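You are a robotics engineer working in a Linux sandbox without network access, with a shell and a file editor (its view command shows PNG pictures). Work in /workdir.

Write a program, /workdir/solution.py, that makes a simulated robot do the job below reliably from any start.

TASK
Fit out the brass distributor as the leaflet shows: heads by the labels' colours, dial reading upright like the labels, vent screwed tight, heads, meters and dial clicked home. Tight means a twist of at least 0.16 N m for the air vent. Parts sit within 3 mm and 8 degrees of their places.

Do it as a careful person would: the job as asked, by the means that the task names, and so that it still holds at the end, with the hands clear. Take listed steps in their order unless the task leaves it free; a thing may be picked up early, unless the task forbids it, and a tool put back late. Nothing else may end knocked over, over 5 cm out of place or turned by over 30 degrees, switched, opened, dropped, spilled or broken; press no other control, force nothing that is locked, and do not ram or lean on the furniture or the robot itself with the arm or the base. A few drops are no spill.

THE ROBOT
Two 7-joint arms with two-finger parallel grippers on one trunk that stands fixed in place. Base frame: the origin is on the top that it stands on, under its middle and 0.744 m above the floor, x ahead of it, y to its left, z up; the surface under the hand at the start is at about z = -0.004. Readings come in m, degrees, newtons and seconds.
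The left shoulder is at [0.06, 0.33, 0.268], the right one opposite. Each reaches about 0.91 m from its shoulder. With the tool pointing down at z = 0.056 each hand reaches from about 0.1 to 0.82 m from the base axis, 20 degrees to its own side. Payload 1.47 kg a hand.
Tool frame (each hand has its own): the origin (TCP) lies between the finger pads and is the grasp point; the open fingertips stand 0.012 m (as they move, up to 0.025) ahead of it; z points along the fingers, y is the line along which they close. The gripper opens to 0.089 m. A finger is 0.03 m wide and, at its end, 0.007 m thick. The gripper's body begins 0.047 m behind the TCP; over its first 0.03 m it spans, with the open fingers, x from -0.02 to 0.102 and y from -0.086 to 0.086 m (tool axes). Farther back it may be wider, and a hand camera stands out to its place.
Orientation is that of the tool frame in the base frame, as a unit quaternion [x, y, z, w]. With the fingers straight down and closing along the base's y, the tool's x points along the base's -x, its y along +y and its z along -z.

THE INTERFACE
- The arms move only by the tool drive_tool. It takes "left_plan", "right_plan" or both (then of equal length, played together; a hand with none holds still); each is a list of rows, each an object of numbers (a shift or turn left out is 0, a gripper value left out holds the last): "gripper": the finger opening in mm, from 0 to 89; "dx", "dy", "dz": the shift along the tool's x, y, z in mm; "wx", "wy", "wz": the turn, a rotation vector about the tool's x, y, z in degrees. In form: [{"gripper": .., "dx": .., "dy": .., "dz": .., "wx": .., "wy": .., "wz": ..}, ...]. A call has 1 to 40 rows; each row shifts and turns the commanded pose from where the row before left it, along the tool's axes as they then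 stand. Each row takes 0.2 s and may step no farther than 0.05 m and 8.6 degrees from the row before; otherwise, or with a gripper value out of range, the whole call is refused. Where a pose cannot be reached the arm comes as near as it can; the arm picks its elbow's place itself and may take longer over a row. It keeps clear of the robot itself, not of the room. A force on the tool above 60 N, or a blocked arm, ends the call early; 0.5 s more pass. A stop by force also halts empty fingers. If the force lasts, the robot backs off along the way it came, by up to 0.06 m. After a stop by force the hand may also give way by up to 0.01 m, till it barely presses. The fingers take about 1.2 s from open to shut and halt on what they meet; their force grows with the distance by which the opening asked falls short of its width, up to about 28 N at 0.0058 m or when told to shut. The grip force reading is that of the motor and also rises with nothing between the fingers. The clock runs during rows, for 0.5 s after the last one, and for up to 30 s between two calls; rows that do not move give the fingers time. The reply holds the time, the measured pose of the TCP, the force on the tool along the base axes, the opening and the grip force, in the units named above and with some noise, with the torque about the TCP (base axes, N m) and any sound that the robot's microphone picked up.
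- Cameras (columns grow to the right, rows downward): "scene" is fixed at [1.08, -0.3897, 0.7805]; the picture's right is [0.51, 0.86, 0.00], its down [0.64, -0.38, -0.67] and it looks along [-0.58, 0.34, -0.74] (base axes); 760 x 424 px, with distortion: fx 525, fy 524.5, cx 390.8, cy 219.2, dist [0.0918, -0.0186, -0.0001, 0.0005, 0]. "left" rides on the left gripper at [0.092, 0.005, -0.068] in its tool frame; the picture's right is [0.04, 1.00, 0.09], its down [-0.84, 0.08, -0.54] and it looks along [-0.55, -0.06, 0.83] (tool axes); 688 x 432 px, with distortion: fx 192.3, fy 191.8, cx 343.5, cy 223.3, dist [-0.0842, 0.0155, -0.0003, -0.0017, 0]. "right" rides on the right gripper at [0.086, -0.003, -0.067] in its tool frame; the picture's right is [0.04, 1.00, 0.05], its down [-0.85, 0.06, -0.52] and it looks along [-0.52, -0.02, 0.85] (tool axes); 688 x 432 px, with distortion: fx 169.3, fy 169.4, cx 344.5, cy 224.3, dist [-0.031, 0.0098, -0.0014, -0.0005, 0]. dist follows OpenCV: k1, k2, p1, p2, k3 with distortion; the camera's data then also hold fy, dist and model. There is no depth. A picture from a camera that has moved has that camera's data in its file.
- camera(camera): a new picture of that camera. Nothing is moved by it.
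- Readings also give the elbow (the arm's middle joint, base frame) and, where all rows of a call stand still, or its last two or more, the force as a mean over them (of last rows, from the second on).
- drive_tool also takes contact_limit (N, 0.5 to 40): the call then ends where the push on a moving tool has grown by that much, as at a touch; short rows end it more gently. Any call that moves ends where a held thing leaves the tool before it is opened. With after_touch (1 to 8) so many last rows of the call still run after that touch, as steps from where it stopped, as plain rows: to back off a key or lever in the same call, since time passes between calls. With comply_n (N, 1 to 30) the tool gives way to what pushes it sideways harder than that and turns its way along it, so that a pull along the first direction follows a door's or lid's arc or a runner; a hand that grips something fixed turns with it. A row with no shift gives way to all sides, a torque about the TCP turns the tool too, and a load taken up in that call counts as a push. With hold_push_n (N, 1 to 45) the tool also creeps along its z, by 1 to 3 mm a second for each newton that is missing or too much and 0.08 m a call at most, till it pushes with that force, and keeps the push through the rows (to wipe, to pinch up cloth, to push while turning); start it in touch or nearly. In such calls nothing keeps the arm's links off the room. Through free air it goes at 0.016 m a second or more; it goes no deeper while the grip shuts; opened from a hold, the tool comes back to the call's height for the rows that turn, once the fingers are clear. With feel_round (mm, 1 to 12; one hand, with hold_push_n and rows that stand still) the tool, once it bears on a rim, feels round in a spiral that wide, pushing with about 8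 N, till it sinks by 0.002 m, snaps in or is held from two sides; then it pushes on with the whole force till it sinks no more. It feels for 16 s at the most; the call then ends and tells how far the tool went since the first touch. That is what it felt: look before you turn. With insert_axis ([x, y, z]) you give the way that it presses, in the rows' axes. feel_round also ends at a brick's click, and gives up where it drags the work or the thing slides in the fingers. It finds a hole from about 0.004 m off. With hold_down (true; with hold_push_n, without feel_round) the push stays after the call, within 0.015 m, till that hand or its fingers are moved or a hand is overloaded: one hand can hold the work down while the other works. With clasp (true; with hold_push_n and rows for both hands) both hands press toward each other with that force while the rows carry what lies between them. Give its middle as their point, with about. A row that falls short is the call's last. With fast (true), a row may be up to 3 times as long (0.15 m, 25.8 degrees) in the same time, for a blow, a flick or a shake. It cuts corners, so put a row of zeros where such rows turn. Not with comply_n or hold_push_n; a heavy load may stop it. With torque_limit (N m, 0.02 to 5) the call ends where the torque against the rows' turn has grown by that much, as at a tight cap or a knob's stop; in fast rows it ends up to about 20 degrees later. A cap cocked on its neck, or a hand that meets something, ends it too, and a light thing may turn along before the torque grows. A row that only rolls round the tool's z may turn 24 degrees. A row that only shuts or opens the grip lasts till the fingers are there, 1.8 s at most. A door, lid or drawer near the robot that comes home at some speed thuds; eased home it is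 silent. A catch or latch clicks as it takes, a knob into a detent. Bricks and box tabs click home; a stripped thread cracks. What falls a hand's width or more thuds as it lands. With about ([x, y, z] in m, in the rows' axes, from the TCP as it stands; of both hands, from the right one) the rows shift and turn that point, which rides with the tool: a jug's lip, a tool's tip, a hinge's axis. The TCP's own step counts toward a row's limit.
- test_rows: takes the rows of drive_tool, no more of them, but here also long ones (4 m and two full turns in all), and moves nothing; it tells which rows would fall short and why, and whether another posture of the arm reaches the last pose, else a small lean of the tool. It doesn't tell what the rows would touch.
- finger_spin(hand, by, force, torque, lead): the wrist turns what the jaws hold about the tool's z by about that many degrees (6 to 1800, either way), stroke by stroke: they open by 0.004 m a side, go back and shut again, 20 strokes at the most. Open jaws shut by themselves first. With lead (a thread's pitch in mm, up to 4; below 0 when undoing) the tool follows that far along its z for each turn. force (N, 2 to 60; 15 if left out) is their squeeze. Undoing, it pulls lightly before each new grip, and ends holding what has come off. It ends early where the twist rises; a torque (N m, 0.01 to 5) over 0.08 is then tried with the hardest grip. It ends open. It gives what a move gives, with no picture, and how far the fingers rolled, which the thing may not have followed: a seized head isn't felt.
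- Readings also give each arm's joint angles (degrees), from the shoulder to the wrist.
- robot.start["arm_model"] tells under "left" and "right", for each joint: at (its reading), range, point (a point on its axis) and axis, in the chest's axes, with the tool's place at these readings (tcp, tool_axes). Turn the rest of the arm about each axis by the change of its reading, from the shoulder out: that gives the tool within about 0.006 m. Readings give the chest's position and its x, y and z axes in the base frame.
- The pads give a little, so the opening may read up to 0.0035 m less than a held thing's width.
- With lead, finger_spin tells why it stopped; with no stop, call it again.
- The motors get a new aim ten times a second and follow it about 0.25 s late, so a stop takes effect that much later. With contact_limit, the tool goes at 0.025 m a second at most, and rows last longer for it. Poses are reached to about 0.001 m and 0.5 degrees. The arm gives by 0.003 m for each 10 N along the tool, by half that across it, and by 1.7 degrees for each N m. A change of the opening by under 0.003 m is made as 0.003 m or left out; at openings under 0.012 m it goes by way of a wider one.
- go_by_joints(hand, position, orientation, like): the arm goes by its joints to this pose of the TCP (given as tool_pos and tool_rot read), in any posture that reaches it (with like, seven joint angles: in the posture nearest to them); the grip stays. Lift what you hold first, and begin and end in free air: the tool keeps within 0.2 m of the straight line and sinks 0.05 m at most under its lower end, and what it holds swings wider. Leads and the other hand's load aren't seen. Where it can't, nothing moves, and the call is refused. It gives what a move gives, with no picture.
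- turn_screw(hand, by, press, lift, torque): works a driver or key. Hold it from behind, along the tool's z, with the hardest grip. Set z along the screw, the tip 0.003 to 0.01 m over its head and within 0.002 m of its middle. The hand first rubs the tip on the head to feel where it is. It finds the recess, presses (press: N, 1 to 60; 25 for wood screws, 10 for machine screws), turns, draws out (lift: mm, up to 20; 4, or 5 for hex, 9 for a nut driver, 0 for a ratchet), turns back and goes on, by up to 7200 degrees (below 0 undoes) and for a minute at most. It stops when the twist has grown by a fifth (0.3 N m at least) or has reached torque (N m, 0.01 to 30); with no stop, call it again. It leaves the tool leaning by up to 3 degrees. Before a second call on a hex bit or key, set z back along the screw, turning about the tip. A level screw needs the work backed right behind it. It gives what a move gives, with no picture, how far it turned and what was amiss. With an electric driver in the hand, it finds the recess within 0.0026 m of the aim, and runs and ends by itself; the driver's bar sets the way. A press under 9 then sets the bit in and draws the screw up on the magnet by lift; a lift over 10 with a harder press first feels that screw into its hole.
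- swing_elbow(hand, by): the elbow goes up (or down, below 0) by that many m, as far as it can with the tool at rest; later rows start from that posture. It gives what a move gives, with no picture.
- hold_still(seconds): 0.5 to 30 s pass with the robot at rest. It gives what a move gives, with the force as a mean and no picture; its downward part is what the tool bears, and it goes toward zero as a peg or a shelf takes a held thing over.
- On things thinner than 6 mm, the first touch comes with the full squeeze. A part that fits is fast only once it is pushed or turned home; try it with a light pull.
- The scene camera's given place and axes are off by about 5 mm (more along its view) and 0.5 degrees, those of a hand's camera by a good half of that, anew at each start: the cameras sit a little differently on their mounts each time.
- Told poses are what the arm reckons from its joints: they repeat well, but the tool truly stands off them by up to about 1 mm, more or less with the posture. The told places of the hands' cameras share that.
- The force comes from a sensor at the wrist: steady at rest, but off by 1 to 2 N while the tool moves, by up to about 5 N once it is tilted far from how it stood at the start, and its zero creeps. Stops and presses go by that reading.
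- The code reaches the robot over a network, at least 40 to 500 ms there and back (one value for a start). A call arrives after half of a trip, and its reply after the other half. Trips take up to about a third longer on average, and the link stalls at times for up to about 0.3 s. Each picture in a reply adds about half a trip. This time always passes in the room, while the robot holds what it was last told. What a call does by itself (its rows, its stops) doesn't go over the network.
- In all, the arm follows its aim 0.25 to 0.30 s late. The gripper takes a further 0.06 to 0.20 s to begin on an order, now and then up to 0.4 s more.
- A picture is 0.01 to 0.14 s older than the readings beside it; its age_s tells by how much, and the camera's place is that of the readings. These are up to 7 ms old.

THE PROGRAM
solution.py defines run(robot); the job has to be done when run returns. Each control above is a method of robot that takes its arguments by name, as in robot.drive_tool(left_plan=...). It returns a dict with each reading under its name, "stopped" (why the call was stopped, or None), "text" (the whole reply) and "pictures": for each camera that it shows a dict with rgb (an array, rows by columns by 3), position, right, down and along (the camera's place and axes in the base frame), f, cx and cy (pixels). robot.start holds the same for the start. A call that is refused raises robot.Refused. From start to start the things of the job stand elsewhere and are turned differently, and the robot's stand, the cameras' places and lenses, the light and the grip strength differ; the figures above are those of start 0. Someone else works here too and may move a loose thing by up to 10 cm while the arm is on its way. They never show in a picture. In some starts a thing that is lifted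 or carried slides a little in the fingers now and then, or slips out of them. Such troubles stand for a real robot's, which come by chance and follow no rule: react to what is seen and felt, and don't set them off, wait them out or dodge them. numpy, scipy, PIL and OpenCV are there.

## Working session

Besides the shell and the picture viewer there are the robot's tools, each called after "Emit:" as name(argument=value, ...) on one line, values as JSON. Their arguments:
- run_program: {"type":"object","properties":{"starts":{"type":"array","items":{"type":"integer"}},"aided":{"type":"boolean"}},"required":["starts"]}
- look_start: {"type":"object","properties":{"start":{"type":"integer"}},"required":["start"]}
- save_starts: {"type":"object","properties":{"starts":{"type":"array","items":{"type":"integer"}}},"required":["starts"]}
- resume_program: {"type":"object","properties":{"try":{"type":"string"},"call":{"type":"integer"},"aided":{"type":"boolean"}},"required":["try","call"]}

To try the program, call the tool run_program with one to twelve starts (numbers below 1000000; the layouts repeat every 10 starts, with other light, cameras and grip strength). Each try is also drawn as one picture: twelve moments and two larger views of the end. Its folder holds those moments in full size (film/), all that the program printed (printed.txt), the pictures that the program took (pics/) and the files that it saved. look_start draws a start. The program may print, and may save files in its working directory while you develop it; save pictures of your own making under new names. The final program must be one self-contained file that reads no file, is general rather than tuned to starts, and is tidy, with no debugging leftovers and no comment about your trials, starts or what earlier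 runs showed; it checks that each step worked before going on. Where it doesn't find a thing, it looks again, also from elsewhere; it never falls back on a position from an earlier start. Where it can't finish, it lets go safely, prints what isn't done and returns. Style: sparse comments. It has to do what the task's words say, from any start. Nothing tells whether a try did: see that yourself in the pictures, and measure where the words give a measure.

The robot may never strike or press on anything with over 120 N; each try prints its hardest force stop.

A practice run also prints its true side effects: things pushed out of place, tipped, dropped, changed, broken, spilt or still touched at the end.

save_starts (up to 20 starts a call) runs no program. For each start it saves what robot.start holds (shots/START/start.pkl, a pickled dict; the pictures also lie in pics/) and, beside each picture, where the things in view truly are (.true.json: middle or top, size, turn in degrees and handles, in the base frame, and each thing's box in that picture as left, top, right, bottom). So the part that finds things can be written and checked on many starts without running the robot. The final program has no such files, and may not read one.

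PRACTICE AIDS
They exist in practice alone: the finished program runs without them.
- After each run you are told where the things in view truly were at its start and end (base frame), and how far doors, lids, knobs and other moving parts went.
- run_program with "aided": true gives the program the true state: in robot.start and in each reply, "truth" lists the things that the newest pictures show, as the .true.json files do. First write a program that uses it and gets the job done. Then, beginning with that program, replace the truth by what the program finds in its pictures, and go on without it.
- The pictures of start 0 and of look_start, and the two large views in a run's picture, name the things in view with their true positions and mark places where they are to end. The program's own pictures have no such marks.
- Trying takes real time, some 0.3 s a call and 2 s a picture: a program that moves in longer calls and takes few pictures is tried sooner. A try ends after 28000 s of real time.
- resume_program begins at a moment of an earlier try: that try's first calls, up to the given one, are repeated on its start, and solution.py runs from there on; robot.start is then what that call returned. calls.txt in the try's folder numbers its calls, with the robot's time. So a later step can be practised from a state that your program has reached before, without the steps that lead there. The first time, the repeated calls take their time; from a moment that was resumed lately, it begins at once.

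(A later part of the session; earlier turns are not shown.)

```bash
cd /workdir && cat src/d_*.py src/e_*.py
```

```text
# ---------------------------------------------------------------- the robot's own shape

def finger_reach(gap):
    """How far the fingertips stand ahead of the TCP at this opening, both in mm."""
    return np.sqrt(55 ** 2 - (gap / 2 - 9) ** 2) - 30


def prism(x_range, corners, spacing):
    """Points on the sides of a polygon in the tool's y and z, drawn out along its x."""
    corners = np.array(corners, float)
    rim = np.vstack([np.linspace(a, b, int(norm(b - a) / spacing) + 1, endpoint=False)
                     for a, b in zip(corners, np.roll(corners, -1, 0))])
    xs = np.linspace(*x_range, int(np.ptp(x_range) / spacing) + 2)
    return np.vstack([np.column_stack([np.full(len(rim), x), rim]) for x in xs]) * MM


@functools.lru_cache(None)
def gripper_pieces(gap):
    """Convex pieces in the tool frame, each with the distance that it is to keep from things."""
    y, tip, wide = gap / 2, finger_reach(gap), 49 + 0.43 * gap
    finger = [
        (prism((-15.5, 15.5), [(y, tip), (y + 7, tip), (y + 7, tip - 39), (y, tip - 39)], 6.5), 0),
        (prism((-9, 9), [(y + 12, tip - 10), (y + 13, tip - 36)], 9.5), 0),
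        (prism((-14, 14), [(y + 3, tip - 46), (y + 18, tip - 42), (y + 20, tip - 56), (16, -66)], 16), 1),
        (prism((-8, 8), [(y + 18, tip - 42), (y + 33, tip - 57), (wide, tip - 70), (wide, tip - 92)], 17), 3)]
    pieces = [(points * (1, side, 1), margin) for side in (-1, 1) for points, margin in finger]
    return pieces + [
        (prism((-21, 25), [(-48, -47), (48, -47), (52, -75), (-52, -75)], 14), 4),
        (prism((-57, -28), [(-18, -82), (18, -82), (18, -125), (-18, -125)], 30), 8),
        (prism((73, 115), [(-23, -62), (23, -62), (23, -102), (-23, -102)], 22), 8)]


@functools.lru_cache(None)
def gripper_cloud(gap):
    pieces = gripper_pieces(gap)
    balls = np.array([(0, 20, -95, 42), (0, -20, -95, 42), (0, 0, -130, 52), (0, 0, -170, 52), (58, 0, -115, 32)]) * MM
    points = np.vstack([points for points, _ in pieces] + [balls[:, :3]])
    margins = np.concatenate([np.full(len(points), margin * MM) for points, margin in pieces] + [balls[:, 3]])
    return points, margins
# ---------------------------------------------------------------- pictures

TONES = np.array([[1 / 3, 1.2, 0.6], [1 / 3, -1.2, 0.6], [1 / 3, 0, -1.2]], np.float32)
WOOD = np.array([0.80, 0.75, 0.66], np.float32)
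HUES = {"red": (0, 22, 0.33), "orange": (24, 20, 0.3), "brass": (44, 20, 0.29), "green": (136, 45, 0.2), "blue": (215, 40, 0.24)}
PAINTS = (*HUES, "white", "steel", "black", "busy")


class View:
    """One picture. mount is the camera's correction (shift, turn), shared by all of its pictures."""

    def __init__(self, name, picture, mount):
        self.name, self.mount = name, mount
        self.position = np.array(picture["position"], float)
        self.frame = rotation(rotvec(np.array([picture[k] for k in ("right", "down", "along")], float).T))
        self.f, self.fy = float(picture["f"]), float(picture.get("fy", picture["f"]))
        self.cx, self.cy = float(picture["cx"]), float(picture["cy"])
        self.dist = [float(k) for k in picture.get("dist", np.zeros(5))]
        self.rgb = cv2.GaussianBlur(np.asarray(picture["rgb"], np.float32), (0, 0), 0.6)
        self.free = np.zeros(self.rgb.shape[:2], np.uint8)
        self.free[4:-4, 4:-4] = 1
        self.maps, self.wood = {}, 240 * WOOD
        self.settle(np.zeros(3))

    def settle(self, shift):
        self.shift, self.eye = shift, self.position + self.frame @ self.mount[:3] + shift
        self.axes = self.frame @ rotation(self.mount[3:])

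    def project(self, points):
        c = (points - self.eye.astype(points.dtype)) @ self.axes.astype(points.dtype)
        depth = np.maximum(c[..., 2], 1e-4)
        x, y = c[..., 0] / depth, c[..., 1] / depth
        r2 = x * x + y * y
        k1, k2, p1, p2, k3 = self.dist
        capped = np.minimum(r2, 3.5)
        radial, fade = 1 + capped * (k1 + capped * (k2 + capped * k3)), capped / (r2 + 1e-9)
        u = x * radial + fade * (2 * p1 * x * y + p2 * (r2 + 2 * x * x))
        v = y * radial + fade * (p1 * (r2 + 2 * y * y) + 2 * p2 * x * y)
        pixels = np.stack([u * self.f + self.cx, v * self.fy + self.cy], -1)
        pixels[r2 > 3.5] = -1000
        return pixels

    def pixel_size(self, points):
        return np.maximum((points - self.eye) @ self.axes[:, 2], 0.7 * norm(points - self.eye)) / self.f

    def cover(self, points, border=9):
        """Leaves the convex hull of these points out of account."""
        pixels = self.project(points)
        pixels = pixels[pixels[:, 0] > -999].astype(np.int32)
        if len(pixels) > 2:
            hull = cv2.convexHull(pixels)
            cv2.fillConvexPoly(self.free, hull, 0)
            cv2.polylines(self.free, [hull], True, 0, border)

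    def shows(self, points):
        return sample(self.free, self.project(points), cv2.INTER_NEAREST) > 0

    def lines(self, spread):
        """For each of eight directions, how clearly an edge runs within spread pixels of each pixel."""
        if "lines" not in self.maps:
            tones = self.rgb @ TONES
            gx, gy = (cv2.Sobel(tones, cv2.CV_32F, *order, scale=1 / 8) for order in ((1, 0), (0, 1)))
            xx, yy, xy = (gx * gx).sum(2), (gy * gy).sum(2), (gx * gy).sum(2)
            energy, angle = xx + yy, np.arctan2(2 * xy, xx - yy) / 2
            pixels = np.moveaxis(np.indices(energy.shape, np.float32)[::-1], 0, -1)
            across = np.dstack([np.cos(angle), np.sin(angle)])
            ridge = energy >= 0.95 * np.maximum(sample(energy, pixels + across), sample(energy, pixels - across))
            faint = (0.022 * tones[..., 0] + 0.6) ** 2 + 4 * np.median(energy)
            strength = 255 * ridge * energy ** 2 / (energy ** 2 + faint ** 2)
            self.maps["lines"] = [(strength * np.maximum(np.cos(2 * angle - k * np.pi / 4), 0) ** 2).astype(np.uint8)
                                  for k in range(8)]
        if spread not in self.maps:
            layers = wider = self.maps["lines"]
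            for k in range(1, spread + 1):
                element = cv2.getStructuringElement(cv2.MORPH_CROSS if k % 2 else cv2.MORPH_RECT, (3, 3))
                wider = [cv2.dilate(layer, element) for layer in wider]
                layers = [cv2.max(a, cv2.convertScaleAbs(b, alpha=1 - (k / (spread + 1)) ** 2)) for a, b in zip(layers, wider)]
            self.maps[spread] = np.array(layers)
        return self.maps[spread]

    def paints(self):
        """How much each pixel looks like each paint, judged against the colour of the board."""
        if "paints" not in self.maps:
            red, green, blue = cv2.split(np.log(self.rgb * (WOOD / self.wood) + 0.04))
            a, b, light = red - (green + blue) / 2, 0.866 * (green - blue), (red + green + blue) / 3
            hue, chroma = np.degrees(np.arctan2(b, a)), np.hypot(a, b)
            layers = [ramp(np.abs(wrap(hue - middle)), span, 0.6 * span) * ramp(chroma, 0.75 * least, 1.25 * least)
                      for middle, span, least in HUES.values()]
            busy = np.mean([cv2.dilate(layer, np.ones((15, 15))) for layer in self.lines(1)], 0, np.float32) / 255
            layers += [ramp(chroma, 0.17, 0.08) * ramp(light, -1.1, -0.6), ramp(chroma, 0.13, 0.05),
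                       ramp(light, -0.6, -1.05), ramp(busy, 0.3, 0.8)]
            self.maps["paints"] = (255 * np.array(layers)).astype(np.uint8)
        return self.maps["paints"]

    def tally(self, maps, layers, points):
        """Sums the maps over each row of points, each point in its own layer, and counts the points seen."""
        height, width = self.free.shape
        pixels = (self.project(points) + 0.5).astype(np.int32)
        index = pixels[..., 1].clip(0, height - 1) * width + pixels[..., 0].clip(0, width - 1)
        seen = self.free.take(index)
        return (maps.take(index + layers * height * width) * seen).sum(1) / 255, seen.sum(1)

    def tint(self, weights):
        return np.log(self.rgb + 8) @ np.array(weights, np.float32)


def sample(image, pixels, mode=cv2.INTER_LINEAR):
    flat = pixels.reshape(-1, 2)
    padded = np.zeros((len(flat) // 512 * 512 + 512, 2), np.float32)
    padded[:len(flat)] = flat
    values = cv2.remap(image, padded.reshape(-1, 512, 2), None, mode, borderMode=cv2.BORDER_REPLICATE)
    return values.reshape(-1, *image.shape[2:])[:len(flat)].reshape(*pixels.shape[:-1], *image.shape[2:])


class EdgeMatch:
    """The edges that a picture shows within about reach (mm) of a body's outline."""

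    def __init__(self, body, view, reach, others=()):
        points, tangents = body.outline(view.eye, others, view.shows)
        pixels = view.project(points)
        slopes = np.stack([(view.project(points + 1e-5 * e) - pixels) / 1e-5 for e in np.eye(3)], -1).clip(-2e4, 2e4)
        normals = unit(np.einsum("nij,nj->ni", slopes, tangents))[:, ::-1] * (1, -1)
        width = np.clip(reach * MM / view.pixel_size(points), min(0.8 * reach, 1.0), 9)[:, None]
        steps = np.arange(-round(6 * width.max(initial=0)) - 4, round(6 * width.max(initial=0)) + 5) / 2
        profile = sample(view.rgb, pixels[:, None] + normals[:, None] * steps[:, None], cv2.INTER_CUBIC) @ TONES
        rise = norm(profile[:, 2:] - profile[:, :-2])
        before, here, after = rise[:, :-2], rise[:, 1:-1], rise[:, 2:]
        offsets = steps[2:-2] + np.clip(0.25 * (before - after) / np.minimum(before - 2 * here + after, -1e-6), -1, 1)
        strength = ((here > before) & (here >= after)) * here ** 2 / (here ** 2 + (0.05 * profile[:, 2:-2, 0] + 1.3) ** 2)
        strength = strength * np.exp(-0.5 * (offsets / (1.5 * width)) ** 2)
        self.points, self.pixels, self.support = points, pixels, strength.max(1)
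        self.slopes = np.einsum("ni,nij->nj", normals, slopes)
        self.offsets = offsets[np.arange(len(points)), strength.argmax(1)]
        self.weights = self.support / (1 + (self.offsets / width[:, 0]) ** 2) / np.maximum(width[:, 0], 1) ** 2

    def motion_slopes(self, pivot):
        return np.hstack([self.slopes, np.cross(self.points - pivot, self.slopes)])


def leeway(across, up, tilt, yaw):
    """The likely error of a pose, in mm and degrees, as columns of shifts and turns."""
    return np.diag([across * MM, across * MM, up * MM, *np.radians([tilt, tilt, yaw])])


def refine(body, views, freedom, reaches, others=(), pivot=(0, 0, 0)):
    """Moves the body onto the edges seen and returns the share of its outline that they bear out."""
    spent, support = np.zeros(freedom.shape[1]), np.zeros(0)
    for reach in reaches:
        middle = body.world(pivot)
        matches = [EdgeMatch(body, view, reach, others) for view in views]
        J = np.vstack([m.motion_slopes(middle) for m in matches]) @ freedom
        weights, offsets, support = (np.concatenate([getattr(m, k) for m in matches])
                                     for k in ("weights", "offsets", "support"))
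        step = np.linalg.solve(J.T @ (J * weights[:, None]) + np.eye(len(spent)), J.T @ (weights * offsets) - spent)
        spent += step
        body.nudge(freedom @ step, middle)
    return support.sum() / (len(support) + 5)


def carried(body, points, ps, Rs):
    """Where points of the body would lie in each of these poses."""
    return (((points - body.p) @ body.R).astype(np.float32) @ np.swapaxes(Rs, -1, -2).astype(np.float32)
            + ps[:, None].astype(np.float32))


def edge_agreement(body, views, ps, Rs, slack, others=(), most=300):
    """How well edges within slack (mm) bear out each of many poses near the body's own."""
    total, seen = 0, 1e-9
    for view in views:
        points, tangents = body.outline(view.eye, others)
        points, tangents = (a[::len(points) // most + 1] for a in (points, tangents))
        run = view.project(points + 1e-4 * tangents) - view.project(points)
        layers = np.round(np.arctan2(run[:, 0], -run[:, 1]) * 8 / np.pi).astype(int) % 8
        fineness = MM / view.pixel_size(body.p)
        found, count = view.tally(view.lines(int(np.clip(round(slack * fineness), 1, 5))), layers, carried(body, points, ps, Rs))
        total, seen = total + fineness * found, seen + fineness * (0.85 * count + 0.15 * len(points))
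    return total / seen


def shake(body, views, freedom, slacks, others=(), tries=1200):
    """Moves the body to the best of many poses around it, in narrowing rounds."""
    draws = np.random.default_rng(0).normal(size=(len(slacks), tries, freedom.shape[1]))
    draws[:, 0] = 0
    for k, slack in enumerate(slacks):
        motions = draws[k] @ freedom.T * 0.5 ** k
        ps, Rs = body.p + motions[:, :3], rotation(motions[:, 3:]) @ body.R
        scores = edge_agreement(body, views, ps, Rs, slack, others)
        body.p, body.R = ps[scores.argmax()], Rs[scores.argmax()]
    return scores.max()


def slid(body, views, others):
    """The best fit for a body that may have slid a little: the share of its outline that is borne out, and the body."""
    fits, degrees_per_mm = [], 33 / body.shape.half[0]
    for spread in (0, 4, 12):
        twin = copy.copy(body)
        if spread:
            shake(twin, views, leeway(spread, 0, 0, spread * degrees_per_mm), (1 + spread / 3, 2, 1), others)
        fits.append((refine(twin, views, leeway(2, 0.02, 0.01, 3 * degrees_per_mm), (2, 1.5, 1, 1), others), twin))
    return max(fits, key=lambda fit: fit[0] + 0.02 * (fit is fits[0]))


def adjust(bodies, freedoms, views, rounds):
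    """Fits the bodies' poses, their common size and the cameras' mounts together.

    Each round gives the reach for edges and how far a single picture may stand off its told place, in mm.
    """
    names = sorted({view.name for view in views})
    mounts = [next(view.mount for view in views if view.name == name) for name in names]
    mount_error, size_error = np.array([0.002, 0.002, 0.004, 0.005, 0.005, 0.005]), 0.05
    first_mount = 1 + 6 * len(bodies)
    first_view = first_mount + 6 * len(names)
    for reach, stray in rounds:
        g = -np.concatenate([np.zeros(first_mount), *[mount / mount_error for mount in mounts],
                             *[view.shift / (stray * MM) for view in views]])
        H = np.eye(len(g))
        for (i, view), (k, body) in itertools.product(enumerate(views), enumerate(bodies)):
            match = EdgeMatch(body, view, reach, [other for other in bodies if other is not body])
            J = np.zeros((len(match.points), len(g)))
            J[:, 0] = np.sum(match.slopes * (match.points - body.p), 1) * size_error
            J[:, 1 + 6 * k:][:, :6] = match.motion_slopes(body.p) @ freedoms[k]
            J[:, first_mount + 6 * names.index(view.name):][:, :6] = (
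                -match.motion_slopes(view.eye) @ np.kron(np.eye(2), view.axes) * mount_error)
            J[:, first_view + 3 * i:][:, :3] = -match.slopes * stray * MM
            H, g = H + J.T @ (J * match.weights[:, None]), g + J.T @ (match.weights * match.offsets)
        step = np.linalg.solve(H, g)
        for k, body in enumerate(bodies):
            body.size *= 1 + step[0] * size_error
            body.nudge(freedoms[k] @ step[1 + 6 * k:][:6], body.p)
        for k, mount in enumerate(mounts):
            mount += step[first_mount + 6 * k:][:6] * mount_error
        for i, view in enumerate(views):
            view.settle(view.shift + step[first_view + 3 * i:][:3] * stray * MM)


def peaks(scores, features, apart, count):
    """Indices of the best scores whose features lie apart from each other."""
    scores, chosen = scores.copy(), []
    while len(chosen) < count and np.isfinite(scores).any():
        chosen.append(int(scores.argmax()))
        scores[norm(features - features[chosen[-1]]) < apart] = -np.inf
    return chosen


def sweep(views, images, inside, outside, places, yaws, enough, count):
    """Flat poses at which the images are higher at the inside points than at the outside ones."""
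    scores = np.zeros((len(yaws), len(places)))
    for k, yaw in enumerate(yaws):
        points = (np.stack([inside, outside]) * MM @ turn(UP, yaw).T + places[:, None, None]).astype(np.float32)
        total, seen = 0, 0.5 * len(inside)
        for view, image in zip(views, images):
            pixels = view.project(points)
            values, valid = sample(image, pixels), sample(view.free, pixels, cv2.INTER_NEAREST).min(1)
            total = total + (np.clip((values[:, 0] - values[:, 1]) / enough, -1, 1) * valid).sum(1)
            seen = seen + valid.sum(1)
        scores[k] = total / seen
    poses = np.array([(*place, 0.15 * np.cos(a), 0.15 * np.sin(a)) for a in np.radians(yaws) for place in places])
    return [(scores.flat[i], poses[i, :3], turn(UP, heading(poses[i, 3:])))
            for i in peaks(scores.ravel(), poses, 0.035, count)]


def border(half_x, half_y, inset, counts):
    xs, ys = (np.linspace(-0.88, 0.88, n) * half for n, half in zip(counts, (half_x, half_y)))
    return np.vstack([grid(xs, (inset - half_y, half_y - inset)), grid((inset - half_x, half_x - inset), ys)])


def best_fit(candidates, views, freedom, slacks, others=()):
    """Of (score, body) pairs, the body that the edges bear out best after fitting."""
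    return max(candidates, key=lambda pair: 0.5 * pair[0] + shake(pair[1], views, freedom, slacks, others))[1]


def find_distributor(views, size, height):
    xs = np.linspace(-108, 108, 7)
    inside = np.vstack([grid(xs, (FRONT - 6, FRONT + 6, BACK - 6, BACK + 6), (36,)), grid((-108, 108), (FRONT, BACK) * 3, (36,))])
    outside = np.vstack([grid(xs, (FRONT - 40, 9, 9, BACK + 40), (30,)), grid((-160, 142), (FRONT, BACK) * 3, (30,))])
    places = grid(np.arange(0.3, 0.72, 0.014), np.arange(-0.3, 0.3, 0.014), (height,))
    found = sweep(views, [view.tint((1, 0, -1)) for view in views], inside * size, outside * size, places,
                  np.arange(0, 180, 5), 0.5, 2)
    candidates = []
    for score, p, R in found:
        body = Body(DISTRIBUTOR, p, R, size)
        candidates += [(score, body), (score, Body(DISTRIBUTOR, body.world((-6, FRONT + BACK, 0)), R @ turn(UP, 180), size))]
    return best_fit(candidates, views, leeway(9, 3, 0, 3.5), (6, 4, 3))


def find_board(views, distributor):
    places = grid(np.arange(0.3, 0.72, 0.016), np.arange(-0.3, 0.3, 0.016), (distributor.p[2],))
    inside, outside = (border(*BOARD_HALF * distributor.size, inset, (12, 7)) for inset in (14, -14))
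    found = sweep(views, [view.tint((1.5, -0.5, -0.8)) for view in views], inside, outside, places,
                  np.arange(0, 180, 2.5), 0.3, 2)
    candidates = [(score, Body(BOARD, p, R @ turn(UP, flip), distributor.size)) for score, p, R in found for flip in (0, 180)]
    return best_fit(candidates, views, leeway(9, 3, 0, 2), (10, 7, 5), [distributor])


def find_leaflet(views, table):
    places = grid(np.arange(0.1, 0.46, 0.016), np.arange(-0.4, 0.4, 0.016), (table + 0.008,))
    inside, outside = ((border(210, 148, inset, (10, 8)) + (0, 148, 0)) @ LEAFLET_LEAN.T for inset in (14, -14))
    images = [cv2.morphologyEx(view.tint((2, -1, 0)), cv2.MORPH_CLOSE, np.ones((7, 7))) for view in views]
    found = sweep(views, images, inside, outside, places, np.arange(30, 151, 4), 0.3, 4)
    candidates = [(score, Body(LEAFLET, p, R @ LEAFLET_LEAN)) for score, p, R in found]
    return best_fit(candidates, views, leeway(12, 4, 0.3, 3), (10, 6, 4))


def calibrate(distributor, board, close, wide):
    """Fits distributor, board and hand cameras to close pictures of the one and wide pictures of the other."""
    for view in close:
        twin = copy.copy(distributor)
        shake(twin, [view], leeway(7, 9, 0.4, 0.8), (5, 4, 2, 1), tries=2500)
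        view.settle(view.shift + distributor.world((0, 0, BAR_TOP)) - twin.world((0, 0, BAR_TOP)))
    adjust([distributor], [leeway(9, 9, 1, 2)], close, [(2, 5), (2, 5), (1.5, 5), (1.5, 2), (1.5, 1), (1, 0.4)])
    board.size, board.p[2] = distributor.size, distributor.p[2]
    shake(board, wide, leeway(6, 1, 0, 0.8), (7, 4, 2), [distributor])
    adjust([distributor, board], [leeway(5, 5, 1, 2), leeway(5, 5, 0, 2)], close + wide,
           [(2.5, 0.4), (1.5, 0.4), (1, 0.4), (1, 0.4)])
    return min(EdgeMatch(distributor, view, 1).support.mean() for view in close)
```

```bash
cd /workdir && cat src/f_*.py src/g_*.py
```

```text
# ---------------------------------------------------------------- the loose parts

SURE, LIKELY = 0.38, 0.26
AROUND = grid((-0.012, 0.012), (-0.012, 0.012))


class Part(Body):
    def __init__(self, kind, p, axis, size):
        super().__init__(kind.shape, p, swing(UP, axis), size)
        self.kind, self.score, self.views = kind, 0.0, []
        self.fitted = self.handled = False

    axis = property(lambda self: self.R[:, 2])
    upright = property(lambda self: angle_between(self.axis, UP) < 15)
    middle = property(lambda self: self.world(self.shape.middle))

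    def ridge(self, side):
        """The part's profile along its upper (1) or lower (-1) side."""
        skyward = unit(self.R[2] * (1, 1, 0)) * (abs(self.axis[2]) < 0.96)
        return self.world(np.outer(self.shape.r, side * skyward) + np.outer(self.shape.z, UP))

    @property
    def top(self):
        points = self.ridge(1)
        return points[points[:, 2] > points[:, 2].max() - 1.5 * MM].mean(0)

    def painted(self, eye, others=()):
        """Points of the surface that face the eye, and their paints."""
        paints, *columns = (np.repeat(column, 12) for column in zip(*self.shape.dabs))
        z, r, nr, nz = (column[:, None] for column in columns)
        angles = np.arange(len(z)) * (np.pi / 6 + 0.02)
        out = np.column_stack([np.cos(angles), np.sin(angles), 0 * angles])
        points, normals = self.world(out * r + UP * z), (out * nr + UP * nz) @ self.R.T
        rays = unit(eye - points)
        facing_eye = np.sum(normals * rays, 1)
        mirrors_ground = (paints == "steel") & (2 * facing_eye * normals[:, 2] - rays[:, 2] < 0.1)
        keep = np.flatnonzero((facing_eye > 0.45) & ~mirrors_ground)
        for body in (self, *others):
            keep = keep[~body.hides(points[keep], eye)]
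        return points[keep], paints[keep]

    def agreement(self, views, ps, Rs, slack, others=(), most=200):
        """How well edges and colours bear out each of many poses near the part's own."""
        total, seen = 0, 1e-9
        for view in views:
            points, paints = self.painted(view.eye, others)
            for paint in np.unique(paints):
                dabs = points[paints == paint]
                weight = np.sqrt(len(dabs)) / view.pixel_size(self.p)
                dabs = dabs[::4 * len(dabs) // most + 1]
                found, count = view.tally(view.paints(), PAINTS.index(paint), carried(self, dabs, ps, Rs))
                total, seen = total + weight * found / len(dabs), seen + weight * (0.85 * count / len(dabs) + 0.15)
        return edge_agreement(self, views, ps, Rs, slack, others, most) * (0.4 + 0.6 * total / seen)

    def rate(self, views, others=()):
        return float(self.agreement(views, self.p[None], self.R[None], 1, others)[0])

    def fit(self, views, others, freedom, reaches=(1.5, 1, 1)):
        refine(self, views, freedom, reaches, others, self.shape.middle)
        self.views, self.score = list(views), self.rate(views, others)

    def settle_in(self, room, views, others):
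        """Fits the part, from a rough pose, to those pictures that show it best."""
        near = best_views(room, views, self.middle, 5, *room.parts)
        self.score = 0.0
        if near:
            freedom = leeway(3, 1.5, 5 if abs(self.axis[2]) < 0.99 else 1, 10)
            self.fit(near, [room.board, room.distributor, *others], freedom, (2.5, 2, 1.5, 1, 1))
            self.score *= room.plainness(self.middle)
            if not self.upright:
                self.p[2] += np.clip((room.ground(self.ridge(-1)) - self.ridge(-1)[:, 2]).max(), 0, 1.5 * MM)

    def overlaps(self, other):
        heights = np.linspace(0.2, 0.8, 4) * self.shape.length
        return (other.distance(self.world(UP * heights[:, None])) < 0.4 * MM * self.shape.radius_at(heights)).any()


def settled(kind, room, spots, yaw, tilt):
    """The poses in which a part comes to rest with its badge over these spots."""
    shape, scale = kind.shape, room.board.size * MM
    heights = np.concatenate([shape.z, np.linspace(0, shape.length, 6)[1:-1]])
    radii = np.concatenate([shape.r, shape.radius_at(heights[len(shape.z):])])
    lying = 0 < tilt < 180
    sides = [(1, 0, 0), (0.6, 0.8, 0), (0.6, -0.8, 0)] if lying else [(0.5, 0, 0), (-0.25, 0.43, 0), (-0.25, -0.43, 0)]
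    skin = np.vstack([np.outer(radii, side) + np.outer(heights - kind.badge[1], UP) for side in sides]) * scale
    leans = np.array([0, -9, 9, -18, 18] if lying else [0])
    Rs = np.array([turn(UP, yaw) @ turn(EY, tilt + lean) for lean in leans])
    points = (skin @ np.swapaxes(Rs, 1, 2))[:, None] + spots[:, None]
    lifts = (room.ground(points) - points[..., 2]).max(2)
    balance = heights[np.argsort((skin[:len(heights)] @ Rs[0].T)[:, 2])[:3]].mean() - kind.badge[1]
    best = (lifts + (Rs[:, 2, 2] * balance * scale + 2e-5 * np.abs(leans))[:, None]).argmin(0)
    badges = spots + UP * lifts[best, np.arange(len(spots)), None]
    return badges - Rs[best, :, 2] * kind.badge[1] * scale, Rs[best]


def best_views(room, views, point, count, *without):
    views = [view for view in views if room.seen(point + AROUND, view, *without).sum() >= 3 and norm(view.eye - point) > 0.085]
    return sorted(views, key=lambda view: view.pixel_size(point))[:count]


def proposals(kind, room, views, spots, tilt, count):
    """Parts at rest over these spots, in the poses that the pictures bear out best."""
    cells, cell_of = np.unique(np.column_stack([spots[:, :2] // 0.05, room.zone(spots)]), axis=0, return_inverse=True)
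    poses = []
    for group in (spots[cell_of.ravel() == k] for k in range(len(cells))):
        near = best_views(room, views, group.mean(0), 4, *room.parts)
        if len(near) < 2:
            continue
        central = norm(group - group.mean(0)).argmin()
        for yaw in range(0, 360, 15) if 0 < tilt < 180 else (0,):
            ps, Rs = settled(kind, room, group, yaw, tilt)
            model = Part(kind, ps[central], UP, room.board.size).at(ps[central], Rs[central])
            scores = model.agreement(near, ps, Rs, 2.5, most=48) * room.plainness(group)
            poses += [(scores[i], ps[i], Rs[i, :, 2]) for i in peaks(scores, ps, 0.01, 2)]
    if not poses:
        return []
    scores, ps, axes = (np.array(column) for column in zip(*poses))
    ends = np.hstack([ps, ps + axes * kind.shape.length * MM])
    return [Part(kind, ps[i], axes[i], room.board.size) for i in peaks(scores, ends, 0.014, count)]


def search(kind, room, views, spots, others, count):
    """The likeliest parts of this kind over these spots, the best first, apart from the other parts."""
    parts = [Part(kind, foot, UP, room.board.size) for foot in room.sockets(kind) if norm((spots - foot)[:, :2]).min() < 0.01]
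    spots = spots * (1, 1, 0) + UP * (room.ground(spots) + 0.016)[:, None]
    for other in others:
        spots = spots[other.distance(spots) > 0.003]
    found, seen = 0, 0
    for view in views:
        weight = (view.pixel_size(spots) < 0.004) / view.pixel_size(spots).clip(0.001)
        paint, shown = view.tally(view.paints(), PAINTS.index(kind.badge[0]), spots[:, None])
        found, seen = found + weight * paint, seen + weight * shown
    spots = spots[found > 0.3 * seen + 30]
    for tilt in kind.rests:
        parts += proposals(kind, room, views, spots, tilt, 4 + 5 * count)
        for part in parts:
            if not part.views:
                part.settle_in(room, views, others)
        chosen = []
        for part in sorted(parts, key=lambda part: -part.score):
            if not any(part.overlaps(other) for other in (*others, *chosen)):
                chosen.append(part)
        if kind.badge[0] == "busy" and sum(part.score > SURE for part in chosen) >= count:
            break
    return chosen


def read_dial(dial, views, others):
    """Turns the model of the dial so that the blue field on its face lies toward its -y, as in the pictures."""
    angles, total = np.radians(np.arange(0, 360, 3)), 0
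    around = np.exp(1j * angles)
    for view in views:
        twin = copy.copy(dial)
        refine(twin, [view], leeway(1.5, 0.1, 0.1, 0), (1.5, 1), others)
        ring = twin.world([np.column_stack([r * around.real, r * around.imag, 0 * angles + dial.shape.length]) for r in (13, 14.5)])
        if view.shows(ring).mean() > 0.97 and angle_between(view.eye - dial.middle, dial.axis) < 62:
            blueness = sample(view.tint((-1, 0, 1)), view.project(ring)).mean(0)
            blueness -= np.median(blueness)
            field = ramp(blueness, 0.35 * blueness.max(), 0.65 * blueness.max())
            if blueness.max() > 0.2 and abs(field @ around) > 0.85 * field.sum():
                total += field @ around / view.pixel_size(dial.p) ** 2
    if total:
        dial.R = dial.R @ turn(UP, np.degrees(np.angle(total)) + 90)
    return bool(total)


# ---------------------------------------------------------------- what is known of the room

class Room:
    def __init__(self):
        self.distributor = self.board = self.leaflet = None
        self.parts, self.spots_tried, self.doubted = [], [], []
        self.distributor_lost, self.leaflet_margin = False, 0.01
        self.posts = [Body(tube((0, 0), 0, 900, 43, 0), (0, 0, 0), np.eye(3))]

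    @property
    def table(self):
        return self.board.world((0, 0, -BOARD_THICK))[2]

    def loose(self, *kinds):
        return [part for part in self.parts if not part.fitted and part.kind in (kinds or KINDS)]

    def move_distributor(self, to):
        for part in self.parts:
            if part.fitted:
                part.p, part.R = to.world(self.distributor.local(part.p)), to.R @ self.distributor.R.T @ part.R
        self.distributor = to

    def track_distributor(self, views, *others):
        """Follows the distributor where it has slid a little."""
        support, twin = slid(self.distributor, views, [*self.parts, *others])
        self.distributor_lost = support < 0.5
        if self.distributor_lost:
            raise Trouble("the distributor is no longer where it was")
        self.move_distributor(twin)

    def track_board(self, views):
        support, twin = slid(self.board, views, self.solids(self.board))
        if support > 0.5:
            self.board = twin

    def track_leaflet(self, views):
        shake(self.leaflet, views, leeway(7, 5, 0.3, 1), (8, 5, 3, 2))
        if refine(self.leaflet, views, leeway(3, 3, 1, 1), (3, 2, 1.5)) > 0.6:
            self.leaflet_margin = 0.001

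    def sunk(self, part, seat):
        """How many mm the part has gone into or over this seat; None where it is not upright on it."""
        offset = self.distributor.local(part.p) - seat
        return -offset[2] if part.upright and norm(offset[:2]) < 4 and -part.kind.depth - 8 < offset[2] < 2 else None

    def ground(self, points):
        """The height of what a thing would lie on at these places."""
        heights = self.table
        for body in (self.board, self.distributor):
            local = body.local(points)
            heights = np.maximum(heights, points[..., 2] + (body.shape.height(local) - local[..., 2]) * body.size * MM)
        return heights

    def sockets(self, kind):
        """Where the foot of such a part lies when it stands in a holder or on a seat."""
        stem = kind.shape.radius_at(1)
        feet = [self.board.world((*at, max(height - kind.depth, 1))) for at, height, _, bore in HOLDERS if stem < bore]
        return feet + [self.distributor.world(np.subtract(seat, UP * kind.depth)) for seat in kind.seats]

    def zone(self, points):
        """0 in the open, 1 on the rim of the distributor's plate, 2 between its bars."""
        x, y, z = self.distributor.local(points).T
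        return ((np.abs(x) < 145) & (np.abs(y) < 88) & (z < BAR_TOP)) * np.where((FRONT < y) & (y < BACK), 2, 1)

    def plainness(self, points):
        """The weight of what is seen at these places: lettering can pass for a part, and shade dulls the paints."""
        doubts = sum(norm((points - place)[..., :2]) < 0.02 for place in self.doubted)
        return np.array([1, 0.75, 1.3])[self.zone(points)] * 0.8 ** doubts

    def wood_colour(self, view, otherwise):
        """The colour of the board in this picture, if it shows enough of it."""
        points = self.board.world(grid(np.linspace(-350, 350, 36), np.linspace(-105, 105, 11)))
        colours = sample(view.rgb, view.project(points[self.seen(points, view, *self.parts)]))
        if len(colours) < 12:
            return otherwise
        return np.median(colours[colours.sum(1) >= np.median(colours.sum(1))], 0)

    def seen(self, points, view, *without):
        eye, local = self.leaflet.local(view.eye), self.leaflet.local(points)
        share = eye[2] / (eye[2] - local[:, 2] + 1e-9)
        crossing = eye + (local - eye) * share[:, None]
        shown = view.shows(points) & ~((0 < share) & (share < 1) & (LEAFLET.distance(crossing, 20) < 3))
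        for body in self.solids(self.board, *without):
            shown[shown] = ~body.hides(points[shown], view.eye)
        return shown

    def solids(self, *without):
        return [body for body in (self.distributor, self.board, *self.parts) if body not in without]

    def distance(self, points, *without, far=0.03):
        stand = Body(LEAFLET_STAND, self.leaflet.p, self.leaflet.R)
        result = np.minimum(points[..., 2] - self.table, stand.distance(points, far + self.leaflet_margin) - self.leaflet_margin)
        for body in (*self.solids(*without), *(post for post in self.posts if post not in without)):
            result = np.minimum(result, body.distance(points, far))
        return result

    def gripper_room(self, ps, Rs, gap, *without, far=0.02):
        """For each tool pose, how much room the gripper has to spare."""
        points, margins = gripper_cloud(round(gap))
        Rs, result = np.broadcast_to(Rs, (len(ps), 3, 3)), np.full(len(ps), far)
        for first, group in itertools.product(range(0, len(ps), 100), (margins < 0.02, margins >= 0.02)):
            some = slice(first, first + 100)
            placed = points[group] @ np.swapaxes(Rs[some], 1, 2) + ps[some, None]
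            spare = self.distance(placed, *without, far=far + margins[group].max()) - margins[group]
            result[some] = np.minimum(result[some], spare.min(1))
        return result

    def part_room(self, part, feet, axes, far=0.02):
        """For each pose of the part, how far it stays from everything else."""
        heights = np.linspace(0, part.shape.length, 7)
        radii = part.shape.radius_at(heights) * part.size * MM
        placed = feet[:, None] + axes[:, None] * (heights * part.size * MM)[:, None]
        return np.minimum((self.distance(placed, part, far=far + radii.max()) - radii).min(1), far)
```

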